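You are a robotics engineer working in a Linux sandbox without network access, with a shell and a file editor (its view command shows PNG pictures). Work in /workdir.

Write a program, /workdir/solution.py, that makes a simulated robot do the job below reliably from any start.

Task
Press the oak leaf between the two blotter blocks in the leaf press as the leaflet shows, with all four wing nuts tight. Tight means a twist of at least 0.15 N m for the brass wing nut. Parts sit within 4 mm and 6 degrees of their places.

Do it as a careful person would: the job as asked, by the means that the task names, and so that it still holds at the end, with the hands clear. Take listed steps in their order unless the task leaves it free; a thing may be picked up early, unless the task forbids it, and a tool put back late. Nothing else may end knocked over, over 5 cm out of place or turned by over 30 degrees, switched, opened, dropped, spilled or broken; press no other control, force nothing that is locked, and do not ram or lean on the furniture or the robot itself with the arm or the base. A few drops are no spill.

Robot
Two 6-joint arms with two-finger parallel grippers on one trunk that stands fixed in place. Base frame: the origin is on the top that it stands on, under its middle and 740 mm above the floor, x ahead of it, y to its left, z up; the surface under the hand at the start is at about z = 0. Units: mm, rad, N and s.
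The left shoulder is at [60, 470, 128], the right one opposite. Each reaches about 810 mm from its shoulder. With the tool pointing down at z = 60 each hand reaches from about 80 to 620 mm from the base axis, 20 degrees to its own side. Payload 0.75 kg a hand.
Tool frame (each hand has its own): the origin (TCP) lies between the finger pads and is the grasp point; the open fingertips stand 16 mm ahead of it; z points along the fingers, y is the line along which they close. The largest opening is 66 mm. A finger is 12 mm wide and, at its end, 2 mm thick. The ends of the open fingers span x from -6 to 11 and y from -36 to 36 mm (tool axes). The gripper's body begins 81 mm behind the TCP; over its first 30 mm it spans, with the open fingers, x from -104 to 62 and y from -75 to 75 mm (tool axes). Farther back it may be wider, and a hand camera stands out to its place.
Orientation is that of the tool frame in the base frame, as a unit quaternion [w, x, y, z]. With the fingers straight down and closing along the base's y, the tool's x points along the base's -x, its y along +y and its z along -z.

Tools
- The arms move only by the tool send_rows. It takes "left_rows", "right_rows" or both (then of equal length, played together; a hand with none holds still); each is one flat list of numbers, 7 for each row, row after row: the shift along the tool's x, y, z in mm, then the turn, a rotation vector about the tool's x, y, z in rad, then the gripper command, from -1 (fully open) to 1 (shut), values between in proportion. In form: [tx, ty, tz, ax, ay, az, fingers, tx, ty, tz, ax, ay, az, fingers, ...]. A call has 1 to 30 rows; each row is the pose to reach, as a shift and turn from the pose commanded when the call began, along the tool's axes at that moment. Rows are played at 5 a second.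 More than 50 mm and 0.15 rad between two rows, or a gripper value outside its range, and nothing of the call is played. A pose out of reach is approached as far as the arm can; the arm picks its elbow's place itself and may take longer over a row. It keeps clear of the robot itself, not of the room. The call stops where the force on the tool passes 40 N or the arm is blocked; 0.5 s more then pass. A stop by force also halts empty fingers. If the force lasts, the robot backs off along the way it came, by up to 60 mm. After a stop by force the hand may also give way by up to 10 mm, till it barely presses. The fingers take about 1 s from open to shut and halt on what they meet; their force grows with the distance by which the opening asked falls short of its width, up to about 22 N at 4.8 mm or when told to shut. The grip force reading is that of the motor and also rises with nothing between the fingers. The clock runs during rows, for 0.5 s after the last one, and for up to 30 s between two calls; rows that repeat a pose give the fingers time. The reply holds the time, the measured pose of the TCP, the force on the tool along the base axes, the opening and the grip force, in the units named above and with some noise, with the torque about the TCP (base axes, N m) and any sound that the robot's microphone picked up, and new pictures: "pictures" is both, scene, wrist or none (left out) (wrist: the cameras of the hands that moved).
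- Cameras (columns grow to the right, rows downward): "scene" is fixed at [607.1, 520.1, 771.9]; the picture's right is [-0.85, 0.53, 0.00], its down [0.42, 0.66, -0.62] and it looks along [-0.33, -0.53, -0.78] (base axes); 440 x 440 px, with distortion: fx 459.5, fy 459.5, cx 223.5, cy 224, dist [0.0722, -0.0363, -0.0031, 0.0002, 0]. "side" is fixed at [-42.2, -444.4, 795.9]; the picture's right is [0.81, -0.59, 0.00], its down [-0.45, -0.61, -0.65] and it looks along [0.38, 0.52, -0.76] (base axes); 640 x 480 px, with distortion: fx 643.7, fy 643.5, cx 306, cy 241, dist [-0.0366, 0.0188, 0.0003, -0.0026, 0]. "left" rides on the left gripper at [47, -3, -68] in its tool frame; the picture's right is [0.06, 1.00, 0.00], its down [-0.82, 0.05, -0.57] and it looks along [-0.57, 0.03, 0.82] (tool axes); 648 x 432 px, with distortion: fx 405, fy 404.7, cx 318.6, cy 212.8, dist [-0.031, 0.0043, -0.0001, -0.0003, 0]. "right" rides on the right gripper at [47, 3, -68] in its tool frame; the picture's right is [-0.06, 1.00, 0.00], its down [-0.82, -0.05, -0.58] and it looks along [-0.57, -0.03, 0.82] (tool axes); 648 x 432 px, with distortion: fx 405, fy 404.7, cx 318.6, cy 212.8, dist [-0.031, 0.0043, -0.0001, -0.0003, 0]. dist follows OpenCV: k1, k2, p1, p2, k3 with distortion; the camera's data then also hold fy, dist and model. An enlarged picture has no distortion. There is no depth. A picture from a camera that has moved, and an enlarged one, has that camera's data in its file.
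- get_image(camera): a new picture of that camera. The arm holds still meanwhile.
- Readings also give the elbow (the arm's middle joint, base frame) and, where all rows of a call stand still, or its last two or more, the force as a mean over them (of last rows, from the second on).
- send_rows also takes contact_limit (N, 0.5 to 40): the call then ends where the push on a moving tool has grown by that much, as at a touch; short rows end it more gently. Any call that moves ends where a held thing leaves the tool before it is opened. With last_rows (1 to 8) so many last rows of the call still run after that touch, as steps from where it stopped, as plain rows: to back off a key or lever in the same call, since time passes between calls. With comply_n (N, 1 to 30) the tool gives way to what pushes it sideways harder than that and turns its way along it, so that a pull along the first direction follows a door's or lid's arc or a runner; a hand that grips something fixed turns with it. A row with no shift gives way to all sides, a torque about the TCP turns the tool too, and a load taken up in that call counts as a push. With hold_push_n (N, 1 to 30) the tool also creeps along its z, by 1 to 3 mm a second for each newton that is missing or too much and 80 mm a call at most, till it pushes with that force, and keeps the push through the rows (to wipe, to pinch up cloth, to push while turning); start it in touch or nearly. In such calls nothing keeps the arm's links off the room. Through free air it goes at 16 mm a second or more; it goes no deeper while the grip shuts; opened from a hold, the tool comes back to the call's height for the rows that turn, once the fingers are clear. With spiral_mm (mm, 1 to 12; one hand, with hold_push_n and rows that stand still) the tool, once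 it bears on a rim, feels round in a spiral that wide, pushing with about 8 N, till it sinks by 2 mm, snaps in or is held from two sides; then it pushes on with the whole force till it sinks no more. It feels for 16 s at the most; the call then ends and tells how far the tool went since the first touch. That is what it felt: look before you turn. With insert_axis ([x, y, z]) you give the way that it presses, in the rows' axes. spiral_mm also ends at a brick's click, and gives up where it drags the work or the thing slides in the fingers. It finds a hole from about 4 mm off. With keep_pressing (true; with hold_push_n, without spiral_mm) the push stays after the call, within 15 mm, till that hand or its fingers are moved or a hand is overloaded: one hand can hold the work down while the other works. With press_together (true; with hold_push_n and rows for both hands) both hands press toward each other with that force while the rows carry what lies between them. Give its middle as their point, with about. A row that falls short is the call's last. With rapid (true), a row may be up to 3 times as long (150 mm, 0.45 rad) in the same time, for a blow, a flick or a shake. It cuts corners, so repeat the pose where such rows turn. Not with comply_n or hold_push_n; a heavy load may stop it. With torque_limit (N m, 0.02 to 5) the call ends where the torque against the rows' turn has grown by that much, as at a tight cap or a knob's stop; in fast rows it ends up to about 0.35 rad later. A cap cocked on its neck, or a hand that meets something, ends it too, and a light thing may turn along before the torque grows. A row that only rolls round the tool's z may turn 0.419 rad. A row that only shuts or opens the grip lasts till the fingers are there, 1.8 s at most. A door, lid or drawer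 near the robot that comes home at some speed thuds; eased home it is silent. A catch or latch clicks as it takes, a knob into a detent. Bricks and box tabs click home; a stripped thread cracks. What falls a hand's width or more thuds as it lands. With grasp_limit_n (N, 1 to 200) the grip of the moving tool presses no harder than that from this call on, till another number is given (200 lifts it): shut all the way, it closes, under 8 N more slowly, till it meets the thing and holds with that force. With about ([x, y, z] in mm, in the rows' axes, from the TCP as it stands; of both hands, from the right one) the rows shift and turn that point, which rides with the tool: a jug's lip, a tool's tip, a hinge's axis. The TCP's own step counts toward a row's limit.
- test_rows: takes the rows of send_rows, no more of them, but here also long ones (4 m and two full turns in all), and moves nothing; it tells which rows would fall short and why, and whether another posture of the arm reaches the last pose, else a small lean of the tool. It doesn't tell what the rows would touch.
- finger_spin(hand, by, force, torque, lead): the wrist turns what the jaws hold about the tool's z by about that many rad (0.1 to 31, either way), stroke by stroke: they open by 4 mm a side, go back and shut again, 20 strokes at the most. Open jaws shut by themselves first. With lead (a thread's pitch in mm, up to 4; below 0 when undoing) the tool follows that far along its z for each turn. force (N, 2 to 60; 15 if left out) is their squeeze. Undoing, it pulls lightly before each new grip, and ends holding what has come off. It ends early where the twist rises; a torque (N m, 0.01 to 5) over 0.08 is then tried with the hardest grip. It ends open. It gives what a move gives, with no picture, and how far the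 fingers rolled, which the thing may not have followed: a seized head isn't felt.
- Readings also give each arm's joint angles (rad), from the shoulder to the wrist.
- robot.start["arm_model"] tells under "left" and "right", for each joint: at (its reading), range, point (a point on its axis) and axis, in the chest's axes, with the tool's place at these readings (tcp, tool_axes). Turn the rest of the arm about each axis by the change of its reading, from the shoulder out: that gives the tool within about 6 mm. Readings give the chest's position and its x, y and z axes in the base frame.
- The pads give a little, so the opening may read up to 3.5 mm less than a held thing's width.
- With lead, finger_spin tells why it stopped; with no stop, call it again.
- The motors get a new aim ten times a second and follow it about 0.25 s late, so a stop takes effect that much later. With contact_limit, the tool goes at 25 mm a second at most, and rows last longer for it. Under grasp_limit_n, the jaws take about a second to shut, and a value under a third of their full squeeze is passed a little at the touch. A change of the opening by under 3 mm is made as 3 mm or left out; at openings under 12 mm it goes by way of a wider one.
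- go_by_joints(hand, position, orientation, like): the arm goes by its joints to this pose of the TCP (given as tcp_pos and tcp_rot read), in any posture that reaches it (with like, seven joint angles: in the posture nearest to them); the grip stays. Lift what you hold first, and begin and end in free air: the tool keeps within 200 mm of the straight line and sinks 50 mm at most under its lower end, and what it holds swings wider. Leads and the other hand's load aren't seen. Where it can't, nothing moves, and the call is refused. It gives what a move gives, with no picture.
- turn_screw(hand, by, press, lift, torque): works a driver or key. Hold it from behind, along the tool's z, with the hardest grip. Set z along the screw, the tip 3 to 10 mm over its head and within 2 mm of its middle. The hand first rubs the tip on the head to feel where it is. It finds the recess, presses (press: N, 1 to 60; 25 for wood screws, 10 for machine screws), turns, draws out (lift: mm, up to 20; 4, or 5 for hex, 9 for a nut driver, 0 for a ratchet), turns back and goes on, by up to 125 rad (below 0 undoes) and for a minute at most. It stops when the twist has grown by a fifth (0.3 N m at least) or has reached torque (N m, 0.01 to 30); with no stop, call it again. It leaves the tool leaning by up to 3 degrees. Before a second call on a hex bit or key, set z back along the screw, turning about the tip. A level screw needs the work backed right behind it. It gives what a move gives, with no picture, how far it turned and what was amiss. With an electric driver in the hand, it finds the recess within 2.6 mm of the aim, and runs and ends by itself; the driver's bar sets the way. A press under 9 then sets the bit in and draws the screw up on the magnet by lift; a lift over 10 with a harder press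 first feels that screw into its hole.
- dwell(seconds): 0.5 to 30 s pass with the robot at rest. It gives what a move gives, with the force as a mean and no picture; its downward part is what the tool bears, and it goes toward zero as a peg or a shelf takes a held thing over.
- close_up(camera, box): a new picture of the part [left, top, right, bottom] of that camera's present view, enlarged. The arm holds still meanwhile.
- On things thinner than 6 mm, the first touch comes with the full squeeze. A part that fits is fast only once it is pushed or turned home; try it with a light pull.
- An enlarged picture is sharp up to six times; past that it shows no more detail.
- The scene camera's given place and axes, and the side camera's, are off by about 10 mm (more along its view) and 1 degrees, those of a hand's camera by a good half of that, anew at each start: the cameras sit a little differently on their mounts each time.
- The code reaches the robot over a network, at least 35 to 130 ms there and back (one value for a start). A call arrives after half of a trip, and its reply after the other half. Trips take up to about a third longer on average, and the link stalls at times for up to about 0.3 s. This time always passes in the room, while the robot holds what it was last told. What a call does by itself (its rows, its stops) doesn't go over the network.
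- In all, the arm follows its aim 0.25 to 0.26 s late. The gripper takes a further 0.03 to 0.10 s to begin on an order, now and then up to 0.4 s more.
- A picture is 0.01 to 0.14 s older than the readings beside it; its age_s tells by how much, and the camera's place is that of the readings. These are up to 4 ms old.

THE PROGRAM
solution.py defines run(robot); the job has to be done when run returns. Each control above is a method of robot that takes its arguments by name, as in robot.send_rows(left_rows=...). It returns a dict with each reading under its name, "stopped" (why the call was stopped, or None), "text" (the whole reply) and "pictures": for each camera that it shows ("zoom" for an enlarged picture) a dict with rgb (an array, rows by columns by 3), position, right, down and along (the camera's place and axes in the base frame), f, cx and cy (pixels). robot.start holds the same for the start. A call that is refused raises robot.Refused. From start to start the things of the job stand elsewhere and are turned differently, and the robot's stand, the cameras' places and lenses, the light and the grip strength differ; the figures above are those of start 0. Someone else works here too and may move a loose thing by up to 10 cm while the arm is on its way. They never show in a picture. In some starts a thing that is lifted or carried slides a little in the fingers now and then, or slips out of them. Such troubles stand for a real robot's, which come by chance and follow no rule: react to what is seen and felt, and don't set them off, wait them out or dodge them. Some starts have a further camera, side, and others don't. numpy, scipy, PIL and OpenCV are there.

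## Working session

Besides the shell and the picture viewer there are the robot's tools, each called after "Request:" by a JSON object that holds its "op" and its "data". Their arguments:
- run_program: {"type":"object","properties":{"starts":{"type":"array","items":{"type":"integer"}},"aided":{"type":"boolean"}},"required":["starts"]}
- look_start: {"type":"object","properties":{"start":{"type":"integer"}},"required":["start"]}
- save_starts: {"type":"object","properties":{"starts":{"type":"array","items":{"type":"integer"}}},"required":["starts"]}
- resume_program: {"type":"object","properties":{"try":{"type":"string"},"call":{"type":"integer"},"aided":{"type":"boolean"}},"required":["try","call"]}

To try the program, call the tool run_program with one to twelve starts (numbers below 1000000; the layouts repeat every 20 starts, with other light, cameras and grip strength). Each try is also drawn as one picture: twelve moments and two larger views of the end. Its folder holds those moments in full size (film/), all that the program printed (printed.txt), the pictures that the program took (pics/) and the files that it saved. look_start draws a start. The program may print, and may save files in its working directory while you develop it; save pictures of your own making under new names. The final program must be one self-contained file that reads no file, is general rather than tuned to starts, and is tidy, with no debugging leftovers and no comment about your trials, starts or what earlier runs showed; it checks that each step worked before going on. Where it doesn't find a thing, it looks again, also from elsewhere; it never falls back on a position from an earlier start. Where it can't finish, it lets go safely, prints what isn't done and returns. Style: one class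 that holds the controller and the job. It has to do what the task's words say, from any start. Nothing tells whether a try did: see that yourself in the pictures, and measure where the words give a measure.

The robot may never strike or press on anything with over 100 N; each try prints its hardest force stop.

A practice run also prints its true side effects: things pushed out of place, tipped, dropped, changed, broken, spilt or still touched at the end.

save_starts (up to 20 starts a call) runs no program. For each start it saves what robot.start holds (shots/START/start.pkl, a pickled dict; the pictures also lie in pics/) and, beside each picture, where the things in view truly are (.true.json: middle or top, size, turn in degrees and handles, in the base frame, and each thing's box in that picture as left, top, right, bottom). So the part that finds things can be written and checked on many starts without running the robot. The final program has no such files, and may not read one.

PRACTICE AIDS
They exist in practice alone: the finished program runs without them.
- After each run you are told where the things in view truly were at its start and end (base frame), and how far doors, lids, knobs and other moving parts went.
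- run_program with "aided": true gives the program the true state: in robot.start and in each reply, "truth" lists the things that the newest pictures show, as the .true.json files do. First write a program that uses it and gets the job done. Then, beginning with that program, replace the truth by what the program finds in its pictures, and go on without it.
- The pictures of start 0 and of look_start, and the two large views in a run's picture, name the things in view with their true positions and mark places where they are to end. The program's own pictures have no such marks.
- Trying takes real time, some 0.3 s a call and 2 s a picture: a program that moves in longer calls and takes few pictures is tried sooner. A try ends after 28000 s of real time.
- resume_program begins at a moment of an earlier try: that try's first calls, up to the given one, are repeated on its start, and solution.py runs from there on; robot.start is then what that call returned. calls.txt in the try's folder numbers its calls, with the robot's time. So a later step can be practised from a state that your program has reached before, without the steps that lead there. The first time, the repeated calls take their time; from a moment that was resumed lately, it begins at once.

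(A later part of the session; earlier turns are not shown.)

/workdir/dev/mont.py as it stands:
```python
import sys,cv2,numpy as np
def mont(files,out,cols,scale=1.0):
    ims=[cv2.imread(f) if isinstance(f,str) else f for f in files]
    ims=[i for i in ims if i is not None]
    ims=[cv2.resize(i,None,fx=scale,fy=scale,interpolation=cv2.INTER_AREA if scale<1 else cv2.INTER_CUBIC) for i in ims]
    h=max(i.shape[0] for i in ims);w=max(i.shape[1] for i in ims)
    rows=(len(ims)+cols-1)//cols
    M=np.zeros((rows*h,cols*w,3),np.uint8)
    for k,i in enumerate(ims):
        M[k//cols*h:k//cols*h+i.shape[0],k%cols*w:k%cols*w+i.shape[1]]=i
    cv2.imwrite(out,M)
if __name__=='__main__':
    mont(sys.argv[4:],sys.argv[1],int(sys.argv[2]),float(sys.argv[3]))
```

```bash
cd /workdir; python3 - <<'E'
import json,glob,pickle
for i in range(20):
    T={}
    for f in glob.glob(f'shots/{i}/pics/*.true.json'):
        for t in json.load(open(f))['things']:
            if 'centre' not in t or 'size' not in t: print('??',t); continue
            T[(t['name'],tuple(t['centre']))]=t
    s=pickle.load(open(f'shots/{i}/start.pkl','rb'))
    print(i,'L',s['left_tcp_pos'],'R',s['right_tcp_pos'], list(s['pictures'])[3:], s['pictures']['scene']['position'], s['arm_model']['left']['point'][0])
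    for k in sorted(T):
        t=T[k]
        if 'leaflet' in k[0] or 'base' in k[0] or 'board' in k[0] or ('nut' in k[0] and (t['tilt'] or t['foot_top_z']!=[9,30])):
            print('    ',t['name'],t['centre'],t['size'],t['yaw'],t['tilt'],t['foot_top_z'], {a:b for a,b in t.items() if a not in('name','centre','size','yaw','tilt','foot_top_z','box')})
E
```

```text
0 L [275.8, 84.2, 279.5] R [359.6, -210.8, 225.5] ['side'] [607.1 520.1 771.9] [60.0, 470.0, -48.0]
     leaf press base [333.0, 8.0, 40.0] [210.0, 110.0, 62.0] 13.0 0 [9.0, 72.0] {}
     leaf press leaflet [618.0, 46.0, 133.0] [420.0, 193.0, 265.0] -90.0 0 [0.0, 265.0] {}
     press parts board [360.0, 45.0, 11.0] [720.0, 280.0, 21.0] -91.0 0 [0.0, 21.0] {}
?? {'name': 'striped runner', 'centre': [341.0, 529.0, 15.0], 'corners': [[195.0, 579.0, 14.0], [211.0, 447.0, 1.0], [520.0, 495.0, 21.0], [472.0, 571.0, 13.0]], 'top_z': 49.0, 'own_corners': [[341.0, 505.0, 1.0], [194.0, 578.0, 25.0], [211.0, 447.0, 1.0], [498.0, 497.0, 1.0]], 'lies_open': 0.25, 'box': [433, 99, 566, 188]}
?? {'name': 'striped runner', 'centre': [341.0, 529.0, 15.0], 'corners': [[195.0, 579.0, 14.0], [211.0, 447.0, 1.0], [520.0, 495.0, 21.0], [472.0, 571.0, 13.0]], 'top_z': 49.0, 'own_corners': [[341.0, 505.0, 1.0], [194.0, 578.0, 25.0], [211.0, 447.0, 1.0], [498.0, 497.0, 1.0]], 'lies_open': 0.25, 'box': [20, 305, 134, 398]}
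?? {'name': 'striped runner', 'centre': [341.0, 529.0, 15.0], 'corners': [[195.0, 579.0, 14.0], [211.0, 447.0, 1.0], [520.0, 495.0, 21.0], [472.0, 571.0, 13.0]], 'top_z': 49.0, 'own_corners': [[341.0, 505.0, 1.0], [194.0, 578.0, 25.0], [211.0, 447.0, 1.0], [498.0, 497.0, 1.0]], 'lies_open': 0.25}
?? {'name': 'striped runner', 'centre': [341.0, 529.0, 15.0], 'corners': [[195.0, 579.0, 14.0], [211.0, 447.0, 1.0], [520.0, 495.0, 21.0], [472.0, 571.0, 13.0]], 'top_z': 49.0, 'own_corners': [[341.0, 505.0, 1.0], [194.0, 578.0, 25.0], [211.0, 447.0, 1.0], [498.0, 497.0, 1.0]], 'lies_open': 0.25}
1 L [322.8, 142.1, 225.2] R [324.7, -138.3, 254.4] ['side'] [-463.7 1036.7 1220.9] [60.0, 470.0, -48.0]
     leaf press base [247.0, 94.0, 40.0] [210.0, 110.0, 62.0] -55.0 0 [9.0, 72.0] {}
     leaf press leaflet [575.0, 35.0, 133.0] [420.0, 193.0, 265.0] -90.0 0 [0.0, 265.0] {}
     press parts board [309.0, 77.0, 11.0] [720.0, 280.0, 21.0] -91.0 0 [0.0, 21.0] {}
?? {'name': 'striped runner', 'centre': [341.0, 479.0, 15.0], 'corners': [[195.0, 529.0, 14.0], [211.0, 397.0, 1.0], [520.0, 445.0, 21.0], [472.0, 521.0, 13.0]], 'top_z': 49.0, 'own_corners': [[341.0, 455.0, 1.0], [194.0, 528.0, 25.0], [211.0, 397.0, 1.0], [498.0, 447.0, 1.0]], 'lies_open': 0.25, 'box': [145, 32, 303, 124]}
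?? {'name': 'striped runner', 'centre': [341.0, 479.0, 15.0], 'corners': [[195.0, 529.0, 14.0], [211.0, 397.0, 1.0], [520.0, 445.0, 21.0], [472.0, 521.0, 13.0]], 'top_z': 49.0, 'own_corners': [[341.0, 455.0, 1.0], [194.0, 528.0, 25.0], [211.0, 397.0, 1.0], [498.0, 447.0, 1.0]], 'lies_open': 0.25, 'box': [270, 394, 355, 448]}
?? {'name': 'striped runner', 'centre': [341.0, 479.0, 15.0], 'corners': [[195.0, 529.0, 14.0], [211.0, 397.0, 1.0], [520.0, 445.0, 21.0], [472.0, 521.0, 13.0]], 'top_z': 49.0, 'own_corners': [[341.0, 455.0, 1.0], [194.0, 528.0, 25.0], [211.0, 397.0, 1.0], [498.0, 447.0, 1.0]], 'lies_open': 0.25}
?? {'name': 'striped runner', 'centre': [341.0, 479.0, 15.0], 'corners': [[195.0, 529.0, 14.0], [211.0, 397.0, 1.0], [520.0, 445.0, 21.0], [472.0, 521.0, 13.0]], 'top_z': 49.0, 'own_corners': [[341.0, 455.0, 1.0], [194.0, 528.0, 25.0], [211.0, 397.0, 1.0], [498.0, 447.0, 1.0]], 'lies_open': 0.25}
2 L [335.8, 106.1, 224.8] R [305.2, -176.9, 293.5] ['side'] [ 545.1  631.2 1135.7] [60.0, 470.0, -48.0]
     brass wing nut [354.0, -243.0, 16.0] [36.0, 14.0, 21.0] 94.0 90 [9.0, 23.0] {}
     brass wing nut [390.0, -185.0, 16.0] [36.0, 14.0, 21.0] 26.0 90 [9.0, 23.0] {}
     leaf press base [250.0, 85.0, 40.0] [210.0, 110.0, 62.0] -7.0 0 [9.0, 72.0] {}
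     leaf press leaflet [569.0, -44.0, 133.0] [420.0, 193.0, 265.0] -89.0 0 [0.0, 265.0] {}
     press parts board [311.0, 20.0, 11.0] [720.0, 280.0, 21.0] -90.0 0 [0.0, 21.0] {}
3 L [322.0, 144.0, 225.1] R [318.6, -150.4, 224.7] ['side'] [-227.1 -413.3  638.6] [60.0, 470.0, -48.0]
     brass wing nut [395.0, -191.0, 16.0] [36.0, 14.0, 21.0] -108.0 90 [9.0, 23.0] {}
     leaf press base [298.0, 115.0, 40.0] [210.0, 110.0, 62.0] -29.0 0 [9.0, 72.0] {}
     leaf press leaflet [619.0, 59.0, 133.0] [420.0, 193.0, 265.0] -91.0 0 [0.0, 265.0] {}
     press parts board [355.0, 85.0, 11.0] [720.0, 280.0, 21.0] -90.0 0 [0.0, 21.0] {}
4 L [285.8, 38.4, 260.8] R [346.3, -232.9, 249.0] ['side'] [510.9 392.3 843.5] [60.0, 470.0, -48.0]
     leaf press base [297.0, 29.0, 40.0] [210.0, 110.0, 62.0] 25.0 0 [9.0, 72.0] {}
     leaf press leaflet [561.0, 4.0, 133.0] [420.0, 193.0, 265.0] -89.0 0 [0.0, 265.0] {}
     press parts board [305.0, -15.0, 11.0] [720.0, 280.0, 21.0] -90.0 0 [0.0, 21.0] {}
5 L [337.1, 104.7, 245.2] R [318.0, -151.0, 225.8] ['side'] [ 648.7 -490.6  722.2] [60.0, 470.0, -48.0]
     brass wing nut [448.0, -251.0, 16.0] [36.0, 14.0, 21.0] -34.0 90 [9.0, 23.0] {}
     leaf press base [312.0, 57.0, 40.0] [210.0, 110.0, 62.0] -72.0 0 [9.0, 72.0] {}
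     leaf press leaflet [620.0, 26.0, 133.0] [420.0, 193.0, 265.0] -89.0 0 [0.0, 265.0] {}
     press parts board [354.0, 40.0, 11.0] [720.0, 280.0, 21.0] -89.0 0 [0.0, 21.0] {}
6 L [288.1, 20.1, 223.8] R [352.4, -306.9, 226.2] ['side'] [-282.9 -537.1  608.7] [60.0, 470.0, -48.0]
     brass wing nut [345.0, -225.0, 15.0] [36.0, 14.0, 21.0] 95.0 115 [4.0, 26.0] {}
     brass wing nut [414.0, -280.0, 16.0] [36.0, 14.0, 21.0] -104.0 90 [8.0, 24.0] {}
     brass wing nut [416.0, -207.0, 16.0] [36.0, 14.0, 21.0] -70.0 90 [9.0, 23.0] {}
     leaf press base [245.0, -1.0, 40.0] [210.0, 110.0, 62.0] 31.0 0 [9.0, 72.0] {}
     leaf press leaflet [564.0, -5.0, 133.0] [420.0, 193.0, 265.0] -91.0 0 [0.0, 265.0] {}
     press parts board [305.0, -15.0, 11.0] [720.0, 280.0, 21.0] -90.0 0 [0.0, 21.0] {}
7 L [288.1, -3.1, 223.9] R [321.3, -267.6, 251.7] ['side'] [-267.9 -496.4  660.8] [60.0, 470.0, -48.0]
     brass wing nut [313.0, -204.0, 16.0] [36.0, 14.0, 21.0] -17.0 106 [4.0, 28.0] {}
     brass wing nut [392.0, -304.0, 16.0] [36.0, 14.0, 21.0] 84.0 90 [8.0, 24.0] {}
     leaf press base [262.0, -49.0, 40.0] [210.0, 110.0, 62.0] 174.0 0 [9.0, 72.0] {}
     leaf press leaflet [571.0, -54.0, 133.0] [420.0, 193.0, 265.0] -90.0 0 [0.0, 265.0] {}
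     press parts board [304.0, -10.0, 11.0] [720.0, 280.0, 21.0] -92.0 0 [0.0, 21.0] {}
8 L [332.2, 116.6, 224.5] R [322.8, -141.4, 247.7] ['side'] [ 525.1 -481.   729. ] [60.0, 470.0, -48.0]
     brass wing nut [400.0, -204.0, 16.0] [36.0, 14.0, 21.0] -92.0 90 [9.0, 23.0] {}
     leaf press base [291.0, 26.0, 40.0] [210.0, 110.0, 62.0] 1.0 0 [9.0, 72.0] {}
     leaf press leaflet [575.0, 85.0, 133.0] [420.0, 193.0, 265.0] -90.0 0 [0.0, 265.0] {}
     press parts board [302.0, 82.0, 11.0] [720.0, 280.0, 21.0] -92.0 0 [0.0, 21.0] {}
9 L [319.7, 148.8, 224.2] R [334.8, -111.0, 257.2] ['side'] [-274.9 -385.4  703.5] [60.0, 470.0, -48.0]
     brass wing nut [423.0, -216.0, 16.0] [36.0, 14.0, 21.0] -118.0 90 [9.0, 23.0] {}
     leaf press base [255.0, 85.0, 40.0] [210.0, 110.0, 62.0] -90.0 0 [9.0, 72.0] {}
     leaf press leaflet [566.0, 109.0, 133.0] [420.0, 193.0, 265.0] -91.0 0 [0.0, 265.0] {}
     press parts board [305.0, 85.0, 11.0] [720.0, 280.0, 21.0] -90.0 0 [0.0, 21.0] {}
10 L [348.2, 54.6, 224.0] R [345.1, -234.6, 225.7] ['side'] [-218.2  487.8  690.7] [60.0, 470.0, -48.0]
     leaf press base [295.0, 22.0, 40.0] [210.0, 110.0, 62.0] -62.0 0 [9.0, 72.0] {}
     leaf press leaflet [575.0, -15.0, 133.0] [420.0, 193.0, 265.0] -90.0 0 [0.0, 265.0] {}
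     press parts board [304.0, 11.0, 11.0] [720.0, 280.0, 21.0] -92.0 0 [0.0, 21.0] {}
11 L [345.0, 74.4, 223.9] R [343.0, -237.1, 226.4] ['side'] [434.4 668.9 584.1] [60.0, 470.0, -48.0]
     brass wing nut [340.0, -297.0, 16.0] [36.0, 14.0, 21.0] 118.0 90 [9.0, 23.0] {}
     leaf press base [277.0, -8.0, 40.0] [210.0, 110.0, 62.0] -179.0 0 [9.0, 72.0] {}
     leaf press leaflet [575.0, -15.0, 133.0] [420.0, 193.0, 265.0] -90.0 0 [0.0, 265.0] {}
     press parts board [306.0, -11.0, 11.0] [720.0, 280.0, 21.0] -93.0 0 [0.0, 21.0] {}
?? {'name': 'striped runner', 'centre': [391.0, 429.0, 15.0], 'corners': [[245.0, 479.0, 14.0], [261.0, 347.0, 1.0], [570.0, 395.0, 21.0], [522.0, 471.0, 13.0]], 'top_z': 49.0, 'own_corners': [[391.0, 405.0, 1.0], [244.0, 478.0, 25.0], [261.0, 347.0, 1.0], [548.0, 397.0, 1.0]], 'lies_open': 0.25, 'box': [425, 492, 445, 497]}
?? {'name': 'striped runner', 'centre': [391.0, 429.0, 15.0], 'corners': [[245.0, 479.0, 14.0], [261.0, 347.0, 1.0], [570.0, 395.0, 21.0], [522.0, 471.0, 13.0]], 'top_z': 49.0, 'own_corners': [[391.0, 405.0, 1.0], [244.0, 478.0, 25.0], [261.0, 347.0, 1.0], [548.0, 397.0, 1.0]], 'lies_open': 0.25, 'box': [54, 308, 100, 395]}
?? {'name': 'striped runner', 'centre': [391.0, 429.0, 15.0], 'corners': [[245.0, 479.0, 14.0], [261.0, 347.0, 1.0], [570.0, 395.0, 21.0], [522.0, 471.0, 13.0]], 'top_z': 49.0, 'own_corners': [[391.0, 405.0, 1.0], [244.0, 478.0, 25.0], [261.0, 347.0, 1.0], [548.0, 397.0, 1.0]], 'lies_open': 0.25}
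?? {'name': 'striped runner', 'centre': [391.0, 429.0, 15.0], 'corners': [[245.0, 479.0, 14.0], [261.0, 347.0, 1.0], [570.0, 395.0, 21.0], [522.0, 471.0, 13.0]], 'top_z': 49.0, 'own_corners': [[391.0, 405.0, 1.0], [244.0, 478.0, 25.0], [261.0, 347.0, 1.0], [548.0, 397.0, 1.0]], 'lies_open': 0.25, 'box': [166, -15, 324, 236]}
12 L [396.2, 470.0, 258.4] R [316.8, -273.0, 263.5] ['side'] [-123.9  554.8  801.5] [60.0, 470.0, -48.0]
     brass wing nut [374.0, -317.0, 16.0] [36.0, 14.0, 21.0] -37.0 90 [9.0, 23.0] {}
     leaf press base [323.0, -81.0, 40.0] [210.0, 110.0, 62.0] 179.0 0 [9.0, 72.0] {}
     leaf press leaflet [619.0, -40.0, 133.0] [420.0, 193.0, 265.0] -92.0 0 [0.0, 265.0] {}
     press parts board [356.0, -59.0, 11.0] [720.0, 280.0, 21.0] -90.0 0 [0.0, 21.0] {}
13 L [344.2, 77.7, 245.1] R [314.3, -160.0, 282.9] ['side'] [ 464.3 -926.9  879.2] [60.0, 470.0, -48.0]
     brass wing nut [393.0, -263.0, 16.0] [36.0, 14.0, 21.0] 106.0 91 [8.0, 25.0] {}
     leaf press base [327.0, 60.0, 40.0] [210.0, 110.0, 62.0] 93.0 0 [9.0, 72.0] {}
     leaf press leaflet [619.0, -64.0, 133.0] [420.0, 193.0, 265.0] -90.0 0 [0.0, 265.0] {}
     press parts board [359.0, 27.0, 11.0] [720.0, 280.0, 21.0] -91.0 0 [0.0, 21.0] {}
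14 L [336.4, 104.9, 224.0] R [357.5, -214.6, 225.7] ['side'] [-308.9  782.7 1444.8] [60.0, 470.0, -48.0]
     brass wing nut [381.0, -222.0, 16.0] [36.0, 14.0, 21.0] -79.0 91 [8.0, 24.0] {}
     brass wing nut [444.0, -220.0, 16.0] [36.0, 14.0, 21.0] -172.0 90 [9.0, 23.0] {}
     leaf press base [295.0, 74.0, 40.0] [210.0, 110.0, 62.0] 14.0 0 [9.0, 72.0] {}
     leaf press leaflet [623.0, 29.0, 133.0] [420.0, 193.0, 265.0] -91.0 0 [0.0, 265.0] {}
     press parts board [358.0, 47.0, 11.0] [720.0, 280.0, 21.0] -90.0 0 [0.0, 21.0] {}
15 L [336.0, 103.9, 224.3] R [348.4, -229.4, 225.3] ['side'] [380.9 710.7 668.7] [60.0, 470.0, -48.0]
     brass wing nut [366.0, -133.0, 16.0] [36.0, 14.0, 21.0] -11.0 90 [8.0, 24.0] {}
     leaf press base [347.0, 24.0, 40.0] [210.0, 110.0, 62.0] -11.0 0 [9.0, 72.0] {}
     leaf press leaflet [620.0, 100.0, 133.0] [420.0, 193.0, 265.0] -89.0 0 [0.0, 265.0] {}
     press parts board [355.0, 62.0, 11.0] [720.0, 280.0, 21.0] -90.0 0 [0.0, 21.0] {}
16 L [340.0, 92.6, 225.0] R [353.2, -221.0, 226.4] ['side'] [-515.6 1000.6 1140. ] [60.0, 470.0, -48.0]
     brass wing nut [367.0, -221.0, 16.0] [36.0, 14.0, 21.0] 36.0 90 [9.0, 23.0] {}
     leaf press base [335.0, 10.0, 40.0] [210.0, 110.0, 62.0] -9.0 0 [9.0, 72.0] {}
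     leaf press leaflet [625.0, 35.0, 133.0] [420.0, 193.0, 265.0] -90.0 0 [0.0, 265.0] {}
     press parts board [356.0, 44.0, 11.0] [720.0, 280.0, 21.0] -89.0 0 [0.0, 21.0] {}
17 L [334.5, 110.9, 224.8] R [285.2, -208.7, 310.3] ['side'] [618.4 630.4 628.1] [60.0, 470.0, -48.0]
     leaf press base [320.0, 14.0, 40.0] [210.0, 110.0, 62.0] -176.0 0 [9.0, 72.0] {}
     leaf press leaflet [612.0, 10.0, 133.0] [420.0, 193.0, 265.0] -89.0 0 [0.0, 265.0] {}
     press parts board [353.0, 35.0, 11.0] [720.0, 280.0, 21.0] -90.0 0 [0.0, 21.0] {}
?? {'name': 'striped runner', 'centre': [341.0, 480.0, 15.0], 'corners': [[194.0, 529.0, 14.0], [211.0, 397.0, 1.0], [520.0, 445.0, 21.0], [472.0, 521.0, 13.0]], 'top_z': 49.0, 'own_corners': [[341.0, 455.0, 1.0], [194.0, 528.0, 25.0], [211.0, 397.0, 1.0], [498.0, 448.0, 1.0]], 'lies_open': 0.25, 'box': [239, 384, 388, 467]}
?? {'name': 'striped runner', 'centre': [341.0, 480.0, 15.0], 'corners': [[194.0, 529.0, 14.0], [211.0, 397.0, 1.0], [520.0, 445.0, 21.0], [472.0, 521.0, 13.0]], 'top_z': 49.0, 'own_corners': [[341.0, 455.0, 1.0], [194.0, 528.0, 25.0], [211.0, 397.0, 1.0], [498.0, 448.0, 1.0]], 'lies_open': 0.25, 'box': [54, 151, 183, 208]}
?? {'name': 'striped runner', 'centre': [341.0, 480.0, 15.0], 'corners': [[194.0, 529.0, 14.0], [211.0, 397.0, 1.0], [520.0, 445.0, 21.0], [472.0, 521.0, 13.0]], 'top_z': 49.0, 'own_corners': [[341.0, 455.0, 1.0], [194.0, 528.0, 25.0], [211.0, 397.0, 1.0], [498.0, 448.0, 1.0]], 'lies_open': 0.25}
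?? {'name': 'striped runner', 'centre': [341.0, 480.0, 15.0], 'corners': [[194.0, 529.0, 14.0], [211.0, 397.0, 1.0], [520.0, 445.0, 21.0], [472.0, 521.0, 13.0]], 'top_z': 49.0, 'own_corners': [[341.0, 455.0, 1.0], [194.0, 528.0, 25.0], [211.0, 397.0, 1.0], [498.0, 448.0, 1.0]], 'lies_open': 0.25}
18 L [335.1, 107.8, 224.2] R [365.0, -201.7, 225.6] ['side'] [-237.2 -554.1  583.3] [60.0, 470.0, -48.0]
     leaf press base [251.0, 48.0, 40.0] [210.0, 110.0, 62.0] 66.0 0 [9.0, 72.0] {}
     leaf press leaflet [575.0, -15.0, 133.0] [420.0, 193.0, 265.0] -90.0 0 [0.0, 265.0] {}
     press parts board [310.0, 21.0, 11.0] [720.0, 280.0, 21.0] -89.0 0 [0.0, 21.0] {}
19 L [340.8, 89.7, 224.1] R [318.4, -152.2, 254.5] ['side'] [-182.3  626.3  621.4] [60.0, 470.0, -48.0]
     brass wing nut [312.0, -249.0, 16.0] [36.0, 14.0, 21.0] -128.0 90 [9.0, 23.0] {}
     brass wing nut [392.0, -263.0, 16.0] [36.0, 14.0, 21.0] -113.0 90 [9.0, 23.0] {}
     leaf press base [251.0, 67.0, 40.0] [210.0, 110.0, 62.0] 104.0 0 [9.0, 72.0] {}
     leaf press leaflet [575.0, 35.0, 133.0] [420.0, 193.0, 265.0] -90.0 0 [0.0, 265.0] {}
     press parts board [302.0, 47.0, 11.0] [720.0, 280.0, 21.0] -91.0 0 [0.0, 21.0] {}
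```

```bash
cd /workdir; cat > solution.py <<'E'
import numpy as np, cv2
def sv(n,p): cv2.imwrite(n,p['rgb'][:,:,::-1])
def run(robot):
    for n,c,b in [('lf1','scene',[215,70,440,295]),('lf2','scene',[220,90,340,210]),('lf3','scene',[310,110,430,230]),('lf4','scene',[210,150,330,270]),('lf5','scene',[300,170,420,290]),
      ('nuts','scene',[300,260,390,350]),('base','scene',[130,215,250,335]),('plate','scene',[230,280,410,440]),('leaf','scene',[40,170,210,290])]:
        r=robot.close_up(camera=c,box=b)
        sv(n+'.png',r['pictures']['zoom'])
        print(n,{k:(v if k!='rgb' else v.shape) for k,v in r['pictures']['zoom'].items()})
    print(r['text'])
    print(r.keys())
    print([a for a in dir(robot) if not a.startswith('_')])
E
```

```text
(no output)
```

Request:
{"op": "run_program", "data": {"starts": [6]}}

```text
start 6: the program ran to its end; ended at 2 s after 9 calls; force stops 0; side effects: none; picture: runs/002_start6/film.png
truly, at the start (base frame, mm): leaf press base middle [245.0, -1.0, 40.0], turned 31.0 degrees; blotter block middle [210.0, 220.0, 26.0], turned -90.0 degrees; blotter block middle [390.0, 220.0, 26.0], turned -90.0 degrees; orange oak leaf middle [300.0, 225.0, 22.0], turned -90.0 degrees; press top plate middle [230.0, -255.0, 43.0], turned -90.0 degrees; brass wing nut middle [345.0, -225.0, 15.0], turned 95.0 degrees; brass wing nut middle [416.0, -207.0, 16.0], turned -70.0 degrees; brass wing nut middle [335.0, -295.0, 20.0], turned -90.0 degrees; brass wing nut middle [414.0, -280.0, 16.0], turned -104.0 degrees; press parts board middle [305.0, -15.0, 11.0], turned -90.0 degrees; leaf press leaflet middle [564.0, -5.0, 133.0], turned -91.0 degrees
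truly, at the end (base frame, mm): leaf press base middle [245.0, -1.0, 40.0], turned 31.0 degrees; blotter block middle [210.0, 220.0, 26.0], turned -90.0 degrees; blotter block middle [390.0, 220.0, 26.0], turned -90.0 degrees; orange oak leaf middle [300.0, 225.0, 22.0], turned -90.0 degrees; press top plate middle [230.0, -255.0, 43.0], turned -90.0 degrees; brass wing nut middle [345.0, -225.0, 15.0], turned 95.0 degrees; brass wing nut middle [416.0, -207.0, 16.0], turned -70.0 degrees; brass wing nut middle [335.0, -295.0, 20.0], turned -90.0 degrees; brass wing nut middle [414.0, -280.0, 16.0], turned -104.0 degrees; press parts board middle [305.0, -15.0, 11.0], turned -90.0 degrees; leaf press leaflet middle [564.0, -5.0, 133.0], turned -91.0 degrees
n': array([-282.9, -537.1,  608.7]), 'right': array([ 0.6691, -0.7432,  0.    ]), 'down': array([-0.3928, -0.3536, -0.8489]), 'along': array([ 0.6309,  0.568 , -0.5285]), 'f': 1017.9, 'cx': 17.8, 'cy': 300.2, 'age_s': 0.016, 'rgb': (440, 440, 3)}
lf2 {'position': array([-282.9, -537.1,  608.7]), 'right': array([ 0.6691, -0.7432,  0.    ]), 'down': array([-0.3928, -0.3536, -0.8489]), 'along': array([ 0.6309,  0.568 , -0.5285]), 'f': 1905.3, 'cx': 12.7, 'cy': 490.4, 'age_s': 0.02, 'rgb': (440, 440, 3)}
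lf3 {'position': array([-282.9, -537.1,  608.7]), 'right': array([ 0.6691, -0.7432,  0.    ]), 'down': array([-0.3928, -0.3536, -0.8489]), 'along': array([ 0.6309,  0.568 , -0.5285]), 'f': 1907.9, 'cx': -315.3, 'cy': 417.0, 'age_s': 0.034, 'rgb': (440, 440, 3)}
lf4 {'position': array([-282.9, -537.1,  608.7]), 'right': array([ 0.6691, -0.7432,  0.    ]), 'down': array([-0.3928, -0.3536, -0.8489]), 'along': array([ 0.6309,  0.568 , -0.5285]), 'f': 1900.2, 'cx': 49.6, 'cy': 270.8, 'age_s': 0.027, 'rgb': (440, 440, 3)}
lf5 {'position': array([-282.9, -537.1,  608.7]), 'right': array([ 0.6691, -0.7432,  0.    ]), 'down': array([-0.3928, -0.3536, -0.8489]), 'along': array([ 0.6309,  0.568 , -0.5285]), 'f': 1901.5, 'cx': -277.9, 'cy': 197.5, 'age_s': 0.041, 'rgb': (440, 440, 3)}
nuts {'position': array([-282.9, -537.1,  608.7]), 'right': array([ 0.6691, -0.7432,  0.    ]), 'down': array([-0.3928, -0.3536, -0.8489]), 'along': array([ 0.6309,  0.568 , -0.5285]), 'f': 2537.0, 'cx': -372.3, 'cy': -176.0, 'age_s': 0.035, 'rgb': (440, 440, 3)}
base {'position': array([-282.9, -537.1,  608.7]), 'right': array([ 0.6691, -0.7432,  0.    ]), 'down': array([-0.3928, -0.3536, -0.8489]), 'along': array([ 0.6309,  0.568 , -0.5285]), 'f': 1898.9, 'cx': 342.4, 'cy': 33.1, 'age_s': 0.015, 'rgb': (440, 440, 3)}
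plate {'position': array([-282.9, -537.1,  608.7]), 'right': array([ 0.6691, -0.7432,  0.    ]), 'down': array([-0.3928, -0.3536, -0.8489]), 'along': array([ 0.6309,  0.568 , -0.5285]), 'f': 1275.9, 'cx': -16.0, 'cy': -108.8, 'age_s': 0.042, 'rgb': (440, 440, 3)}
leaf {'position': array([-282.9, -537.1,  608.7]), 'right': array([ 0.6691, -0.7432,  0.    ]), 'down': array([-0.3928, -0.3536, -0.8489]), 'along': array([ 0.6309,  0.568 , -0.5285]), 'f': 1350.4, 'cx': 475.1, 'cy': 204.1, 'age_s': 0.046, 'rgb': (440, 440, 3)}
2.61 times; it has an f, cx and cy of its own
dict_keys(['stopped', 'text', '2.61 times; it has an f, cx and cy of its own', 'pictures'])
['Refused', 'start']
```

```bash
cd /workdir; ls -R runs | head -50; cd runs/002_start6; python3 ../../dev/mont.py ../../dev/m1.png 3 1.4 lf1.png lf2.png lf3.png lf4.png lf5.png nuts.png base.png plate.png leaf.png
```

```text
runs:
002_start6

runs/002_start6:
base.png
calls.txt
film
film.png
leaf.png
lf1.png
lf2.png
lf3.png
lf4.png
lf5.png
nuts.png
pics
plate.png
printed.txt
solution.py

runs/002_start6/film:
00_0s.png
01_0s.png
02_0s.png
03_0s.png
04_0s.png
05_0s.png
06_2s.png
07_2s.png
08_2s.png
09_2s.png
10_2s.png
11_2s.png

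runs/002_start6/pics:
000_left.json
000_left.png
000_right.json
000_right.png
000_scene.json
000_scene.png
000_side.json
000_side.png
001_zoom.json
001_zoom.png
002_zoom.json
002_zoom.png
003_zoom.json
003_zoom.png
004_zoom.json
```

View /workdir/dev/m1.png

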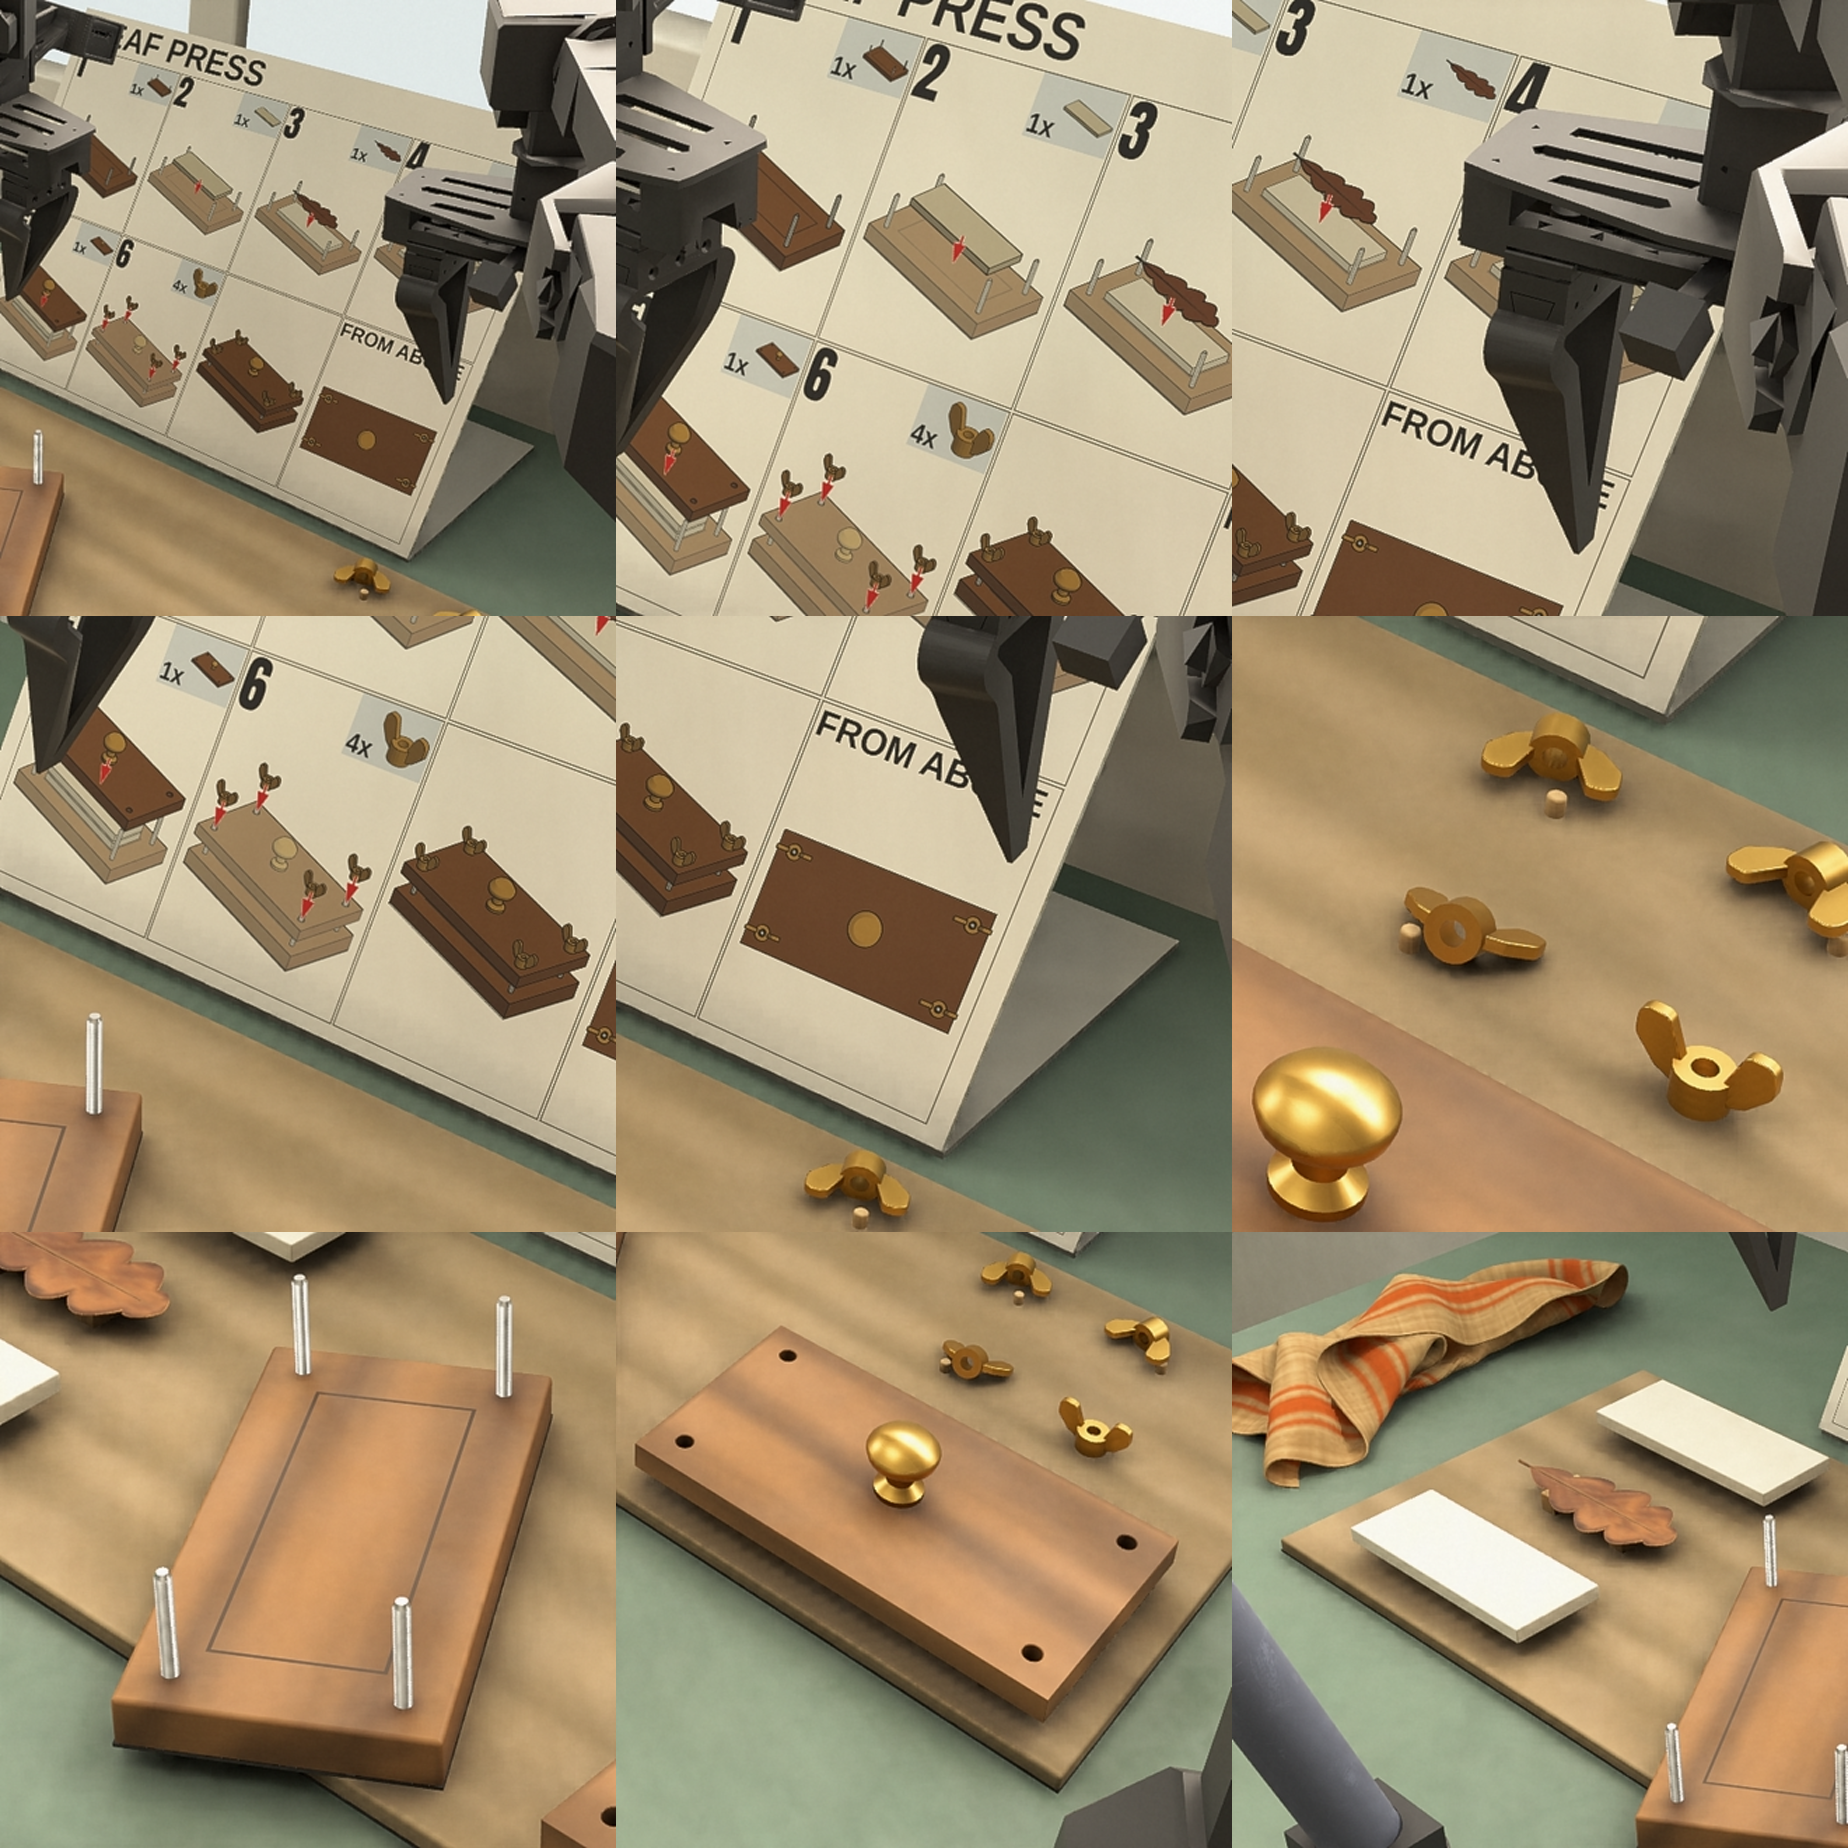

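```bash
cd /workdir; cat > dev/base0.py <<'E'
import numpy as np, cv2, pickle, time
from scipy.spatial.transform import Rotation as Rot
np.set_printoptions(precision=2,suppress=True,linewidth=160)
def quat(q): return Rot.from_quat([q[1],q[2],q[3],q[0]]).as_matrix()
def rv(v): return Rot.from_rotvec(v).as_matrix()
def vec(R): return Rot.from_matrix(R).as_rotvec()
DOWN=np.diag([-1.,1,-1])
def down(yaw,pitch=0): return rv([0,0,np.radians(yaw)])@DOWN@rv([0,np.radians(pitch),0])
class H:
    def __init__(s,robot):
        s.r=robot; s.last=dict(robot.start); s.grip={'left':-1,'right':-1}; s.log=[]
    def upd(s,r):
        s.last.update(r); return r
    def pose(s,h): return np.array(s.last[h+'_tcp_pos']),quat(s.last[h+'_tcp_rot'])
    def rel(s,h,d,w=(0,0,0),step=30,astep=.12,hold=0,**k):
        d=np.array(d,float);w=np.array(w,float)
        n=int(max(1,np.ceil(np.linalg.norm(d)/step),np.ceil(np.linalg.norm(w)/astep)))
        rows=[]
        for i in list(range(1,n+1))+[n]*hold: rows+=list(d*i/n)+list(w*i/n)+[s.grip[h]]
        return s.upd(s.r.send_rows(**{h+'_rows':[float(x) for x in rows]},**k))
    def go(s,h,p,R,it=2,**k):
        for i in range(it):
            p0,R0=s.pose(h)
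            s.rel(h,R0.T@(p-p0),vec(R0.T@R),**k)
            p0,R0=s.pose(h)
            print('  go',h,i,'err',p0-p,np.degrees(vec(R0@R.T)),'F',s.last[h+'_force'],s.last['stopped'])
    def shot(s,cam,name,box=None):
        r=s.r.get_image(camera=cam) if box is None else s.r.close_up(camera=cam,box=box)
        p=r['pictures'][cam if box is None else 'zoom']
        s.log.append(dict(name=name,cam=cam,pic=p,read={k:v for k,v in s.last.items() if k not in('pictures','arm_model')},truth=r.get('truth')))
        cv2.imwrite(name+'.png',p['rgb'][:,:,::-1])
        return p
    def save(s): pickle.dump(s.log,open('log.pkl','wb'))
E
cat dev/base0.py > solution.py; cat >> solution.py <<'E'
def run(robot):
    h=H(robot)
    print(robot.start.get('truth'))
    r=h.rel('left',[0,0,0]); print(r['text']); print(r.keys())
    r=robot.get_image(camera='left'); print(r['text'], r.keys())
    h.go('left',np.array([260,220,250.]),down(0,-25),3)
    h.shot('left','l_high')
    h.go('left',np.array([210,220,90.]),down(90),4)
    h.shot('left','l_blot')
    h.go('left',np.array([300,225,70.]),down(90),3)
    h.shot('left','l_leaf')
    h.go('left',np.array([300,225,90.]),down(0),3)
    h.shot('left','l_leaf2')
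    for g in (-.5,0,.5,1):
        h.grip['left']=g; h.rel('left',[0,0,0],hold=2); print(g,h.last['left_finger_gap'],h.last['left_finger_force'],h.last['time']); h.shot('left',f'l_g{g}')
    h.grip['left']=-1
    h.go('left',np.array([300,300,200.]),down(0),1)
    h.go('right',np.array([330,-250,200.]),down(0,-25),3)
    h.shot('right','r_high')
    h.go('right',np.array([335,-295,60.]),down(0),3)
    h.shot('right','r_nut')
    h.go('right',np.array([345,-225,60.]),down(0),3)
    h.shot('right','r_nut2')
    h.go('right',np.array([230,-255,100.]),down(90),3)
    h.shot('right','r_plate')
    h.go('right',np.array([245,0,130.]),down(31),3)
    h.shot('right','r_base')
    for d in ([1,0,0],[1,0,0],[1,0,0],[1,0,0],[-1,0,0],[-1,0,0],[-1,0,0],[-1,0,0],[-1,0,0],[-1,0,0],[0,1,0],[0,1,0],[0,1,0],[0,1,0],[0,-1,0],[0,-1,0],[0,-1,0],[0,-1,0],[0,-1,0],[0,-1,0],[0,0,1],[0,0,1],[0,0,1],[0,0,1],[0,0,-1],[0,0,-1],[0,0,-1],[0,0,-1],[0,0,-1],[0,0,-1]):
        p0,R0=h.pose('right'); h.rel('right',2*np.array(d)); p1,R1=h.pose('right'); print(d,R0.T@(p1-p0),np.degrees(vec(R0.T@R1)),h.last['right_force'],h.last['time'])
    h.save()
E
```

```text
(no output)
```

Request:
{"op": "run_program", "data": {"starts": [6], "aided": true}}

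```text
start 6: the program ran to its end; ended at 74 s after 78 calls; force stops 0; side effects: none; picture: runs/003_start6/film.png
truly, at the start (base frame, mm): leaf press base middle [245.0, -1.0, 40.0], turned 31.0 degrees; blotter block middle [210.0, 220.0, 26.0], turned -90.0 degrees; blotter block middle [390.0, 220.0, 26.0], turned -90.0 degrees; orange oak leaf middle [300.0, 225.0, 22.0], turned -90.0 degrees; press top plate middle [230.0, -255.0, 43.0], turned -90.0 degrees; brass wing nut middle [345.0, -225.0, 15.0], turned 95.0 degrees; brass wing nut middle [416.0, -207.0, 16.0], turned -70.0 degrees; brass wing nut middle [335.0, -295.0, 20.0], turned -90.0 degrees; brass wing nut middle [414.0, -280.0, 16.0], turned -104.0 degrees; press parts board middle [305.0, -15.0, 11.0], turned -90.0 degrees; leaf press leaflet middle [564.0, -5.0, 133.0], turned -91.0 degrees
truly, at the end (base frame, mm): leaf press base middle [245.0, -1.0, 40.0], turned 31.0 degrees; blotter block middle [210.0, 220.0, 26.0], turned -90.0 degrees; blotter block middle [390.0, 220.0, 26.0], turned -90.0 degrees; orange oak leaf middle [300.0, 225.0, 22.0], turned -90.0 degrees; press top plate middle [230.0, -255.0, 43.0], turned -90.0 degrees; brass wing nut middle [345.0, -225.0, 15.0], turned 95.0 degrees; brass wing nut middle [416.0, -207.0, 16.0], turned -70.0 degrees; brass wing nut middle [335.0, -295.0, 20.0], turned -90.0 degrees; brass wing nut middle [414.0, -280.0, 16.0], turned -104.0 degrees; press parts board middle [305.0, -15.0, 11.0], turned -90.0 degrees; striped runner middle [341.0, 479.0, 15.0], its own corners [[341.0, 455.0, 1.0], [194.0, 528.0, 25.0], [211.0, 397.0, 1.0], [498.0, 447.0, 1.0]], 25% lying open; leaf press leaflet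 middle [564.0, -5.0, 133.0], turned -91.0 degrees
[-0.9 -1.2 -1.2] [-0.32  0.    0.  ] F [5.2, 6.1, -3.2] None
  go right 2 err [-1.5 -1.4 -0.6] [-0.24  0.08  0.49] F [4.2, 4.4, -1.2] None
  go right 0 err [ 2.3 -1.6  4.7] [ 0.42 -0.24  0.32] F [-5.2, -13.3, -4.3] None
  go right 1 err [0.3 1.4 1.4] [-0.19 -0.17 -0.15] F [-5.8, -15.1, -3.3] None
  go right 2 err [0.2 1.6 0.9] [-0.08 -0.14 -0.15] F [2.6, 5.1, 4.3] None
[1, 0, 0] [ 1.63 -0.76  4.1 ] [0.16 0.28 0.11] [4.4, 10.6, 3.1] 49.0
[1, 0, 0] [ 2.3  -0.34  4.61] [ 0.24  0.42 -0.  ] [6.0, 13.9, 1.8] 49.9
[1, 0, 0] [ 2.15 -0.31  2.63] [0.41 0.23 0.14] [7.2, 18.6, 1.3] 50.8
[1, 0, 0] [ 1.88 -0.04  0.63] [ 0.   -0.   -0.14] [7.5, 18.0, 1.3] 51.7
[-1, 0, 0] [ 0.09  0.05 -0.2 ] [0. 0. 0.] [3.5, 9.3, -1.6] 52.5
[-1, 0, 0] [-1.17  1.2  -3.14] [-0.41 -0.23 -0.  ] [-1.9, -5.5, -4.6] 53.4
[-1, 0, 0] [-1.57  0.31 -1.92] [-0.16 -0.28 -0.11] [-4.1, -9.2, -4.3] 54.2
[-1, 0, 0] [-1.55  0.67 -3.61] [-0.16 -0.28  0.  ] [-5.5, -12.8, -2.8] 55.0
[-1, 0, 0] [-1.42 -0.74 -1.2 ] [-0.08 -0.14  0.  ] [-5.6, -13.2, -3.5] 55.9
[-1, 0, 0] [-2.07  0.74 -0.6 ] [-0.08 -0.14  0.  ] [-5.2, -14.7, -3.0] 56.8
[0, 1, 0] [-0.68  0.76  0.  ] [ 0.08  0.14 -0.  ] [-5.2, -14.8, -3.1] 57.6
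[0, 1, 0] [-0.67  0.53 -0.  ] [0. 0. 0.] [-5.7, -15.1, -3.9] 58.5
[0, 1, 0] [-1.13  1.31  0.9 ] [0.   0.   0.11] [-6.9, -15.8, -3.7] 59.3
[0, 1, 0] [ 0.38  2.09 -0.61] [0. 0. 0.] [-5.3, -15.3, -4.0] 60.2
[0, -1, 0] [0. 0. 0.] [0. 0. 0.] [-0.2, 0.6, 1.1] 61.0
[0, -1, 0] [ 0.46 -0.19  0.9 ] [ 0.08  0.14 -0.  ] [3.2, 7.5, 3.7] 61.9
[0, -1, 0] [ 0.95 -1.4   3.01] [ 0.16  0.28 -0.11] [3.3, 10.4, 3.2] 62.7
[0, -1, 0] [-0.15 -2.5   3.62] [ 0.16  0.28 -0.  ] [5.5, 15.0, 2.1] 63.6
[0, -1, 0] [-0.26 -0.95  1.41] [0.11 0.03 0.  ] [5.1, 15.9, 0.9] 64.4
[0, -1, 0] [ 0.21 -2.51  2.43] [ 0.27  0.31 -0.  ] [7.2, 18.4, 0.9] 65.3
[0, 0, 1] [ 0.09 -0.37  1.81] [0. 0. 0.] [7.3, 17.9, 2.2] 66.1
[0, 0, 1] [-0.42  0.11  0.29] [-0.08 -0.14  0.11] [7.0, 17.0, 1.6] 67.0
[0, 0, 1] [ 0.55 -0.55  2.42] [-0.03  0.11 -0.  ] [6.1, 17.2, 1.4] 67.8
[0, 0, 1] [-0.45 -0.03  0.29] [-0.16 -0.28 -0.11] [5.9, 15.8, 2.0] 68.7
[0, 0, -1] [ 0.19 -0.12  0.1 ] [0.19 0.17 0.  ] [6.2, 17.1, 0.8] 69.6
[0, 0, -1] [ 0.1  -0.17 -0.1 ] [0. 0. 0.] [3.4, 7.7, -3.3] 70.4
[0, 0, -1] [ 0.53 -0.3  -1.39] [ 0.08  0.14 -0.  ] [-0.1, -0.6, -6.3] 71.3
[0, 0, -1] [-0.09 -0.8  -1.59] [ 0.08  0.14 -0.  ] [-0.3, 0.6, -5.3] 72.1
[0, 0, -1] [-0.56  0.18 -2.31] [ 0.03 -0.11  0.  ] [-0.9, 0.2, -5.3] 73.0
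[0, 0, -1] [ 0.74 -0.64 -1.08] [ 0.05  0.25 -0.  ] [0.0, 0.7, -6.8] 73.8
```

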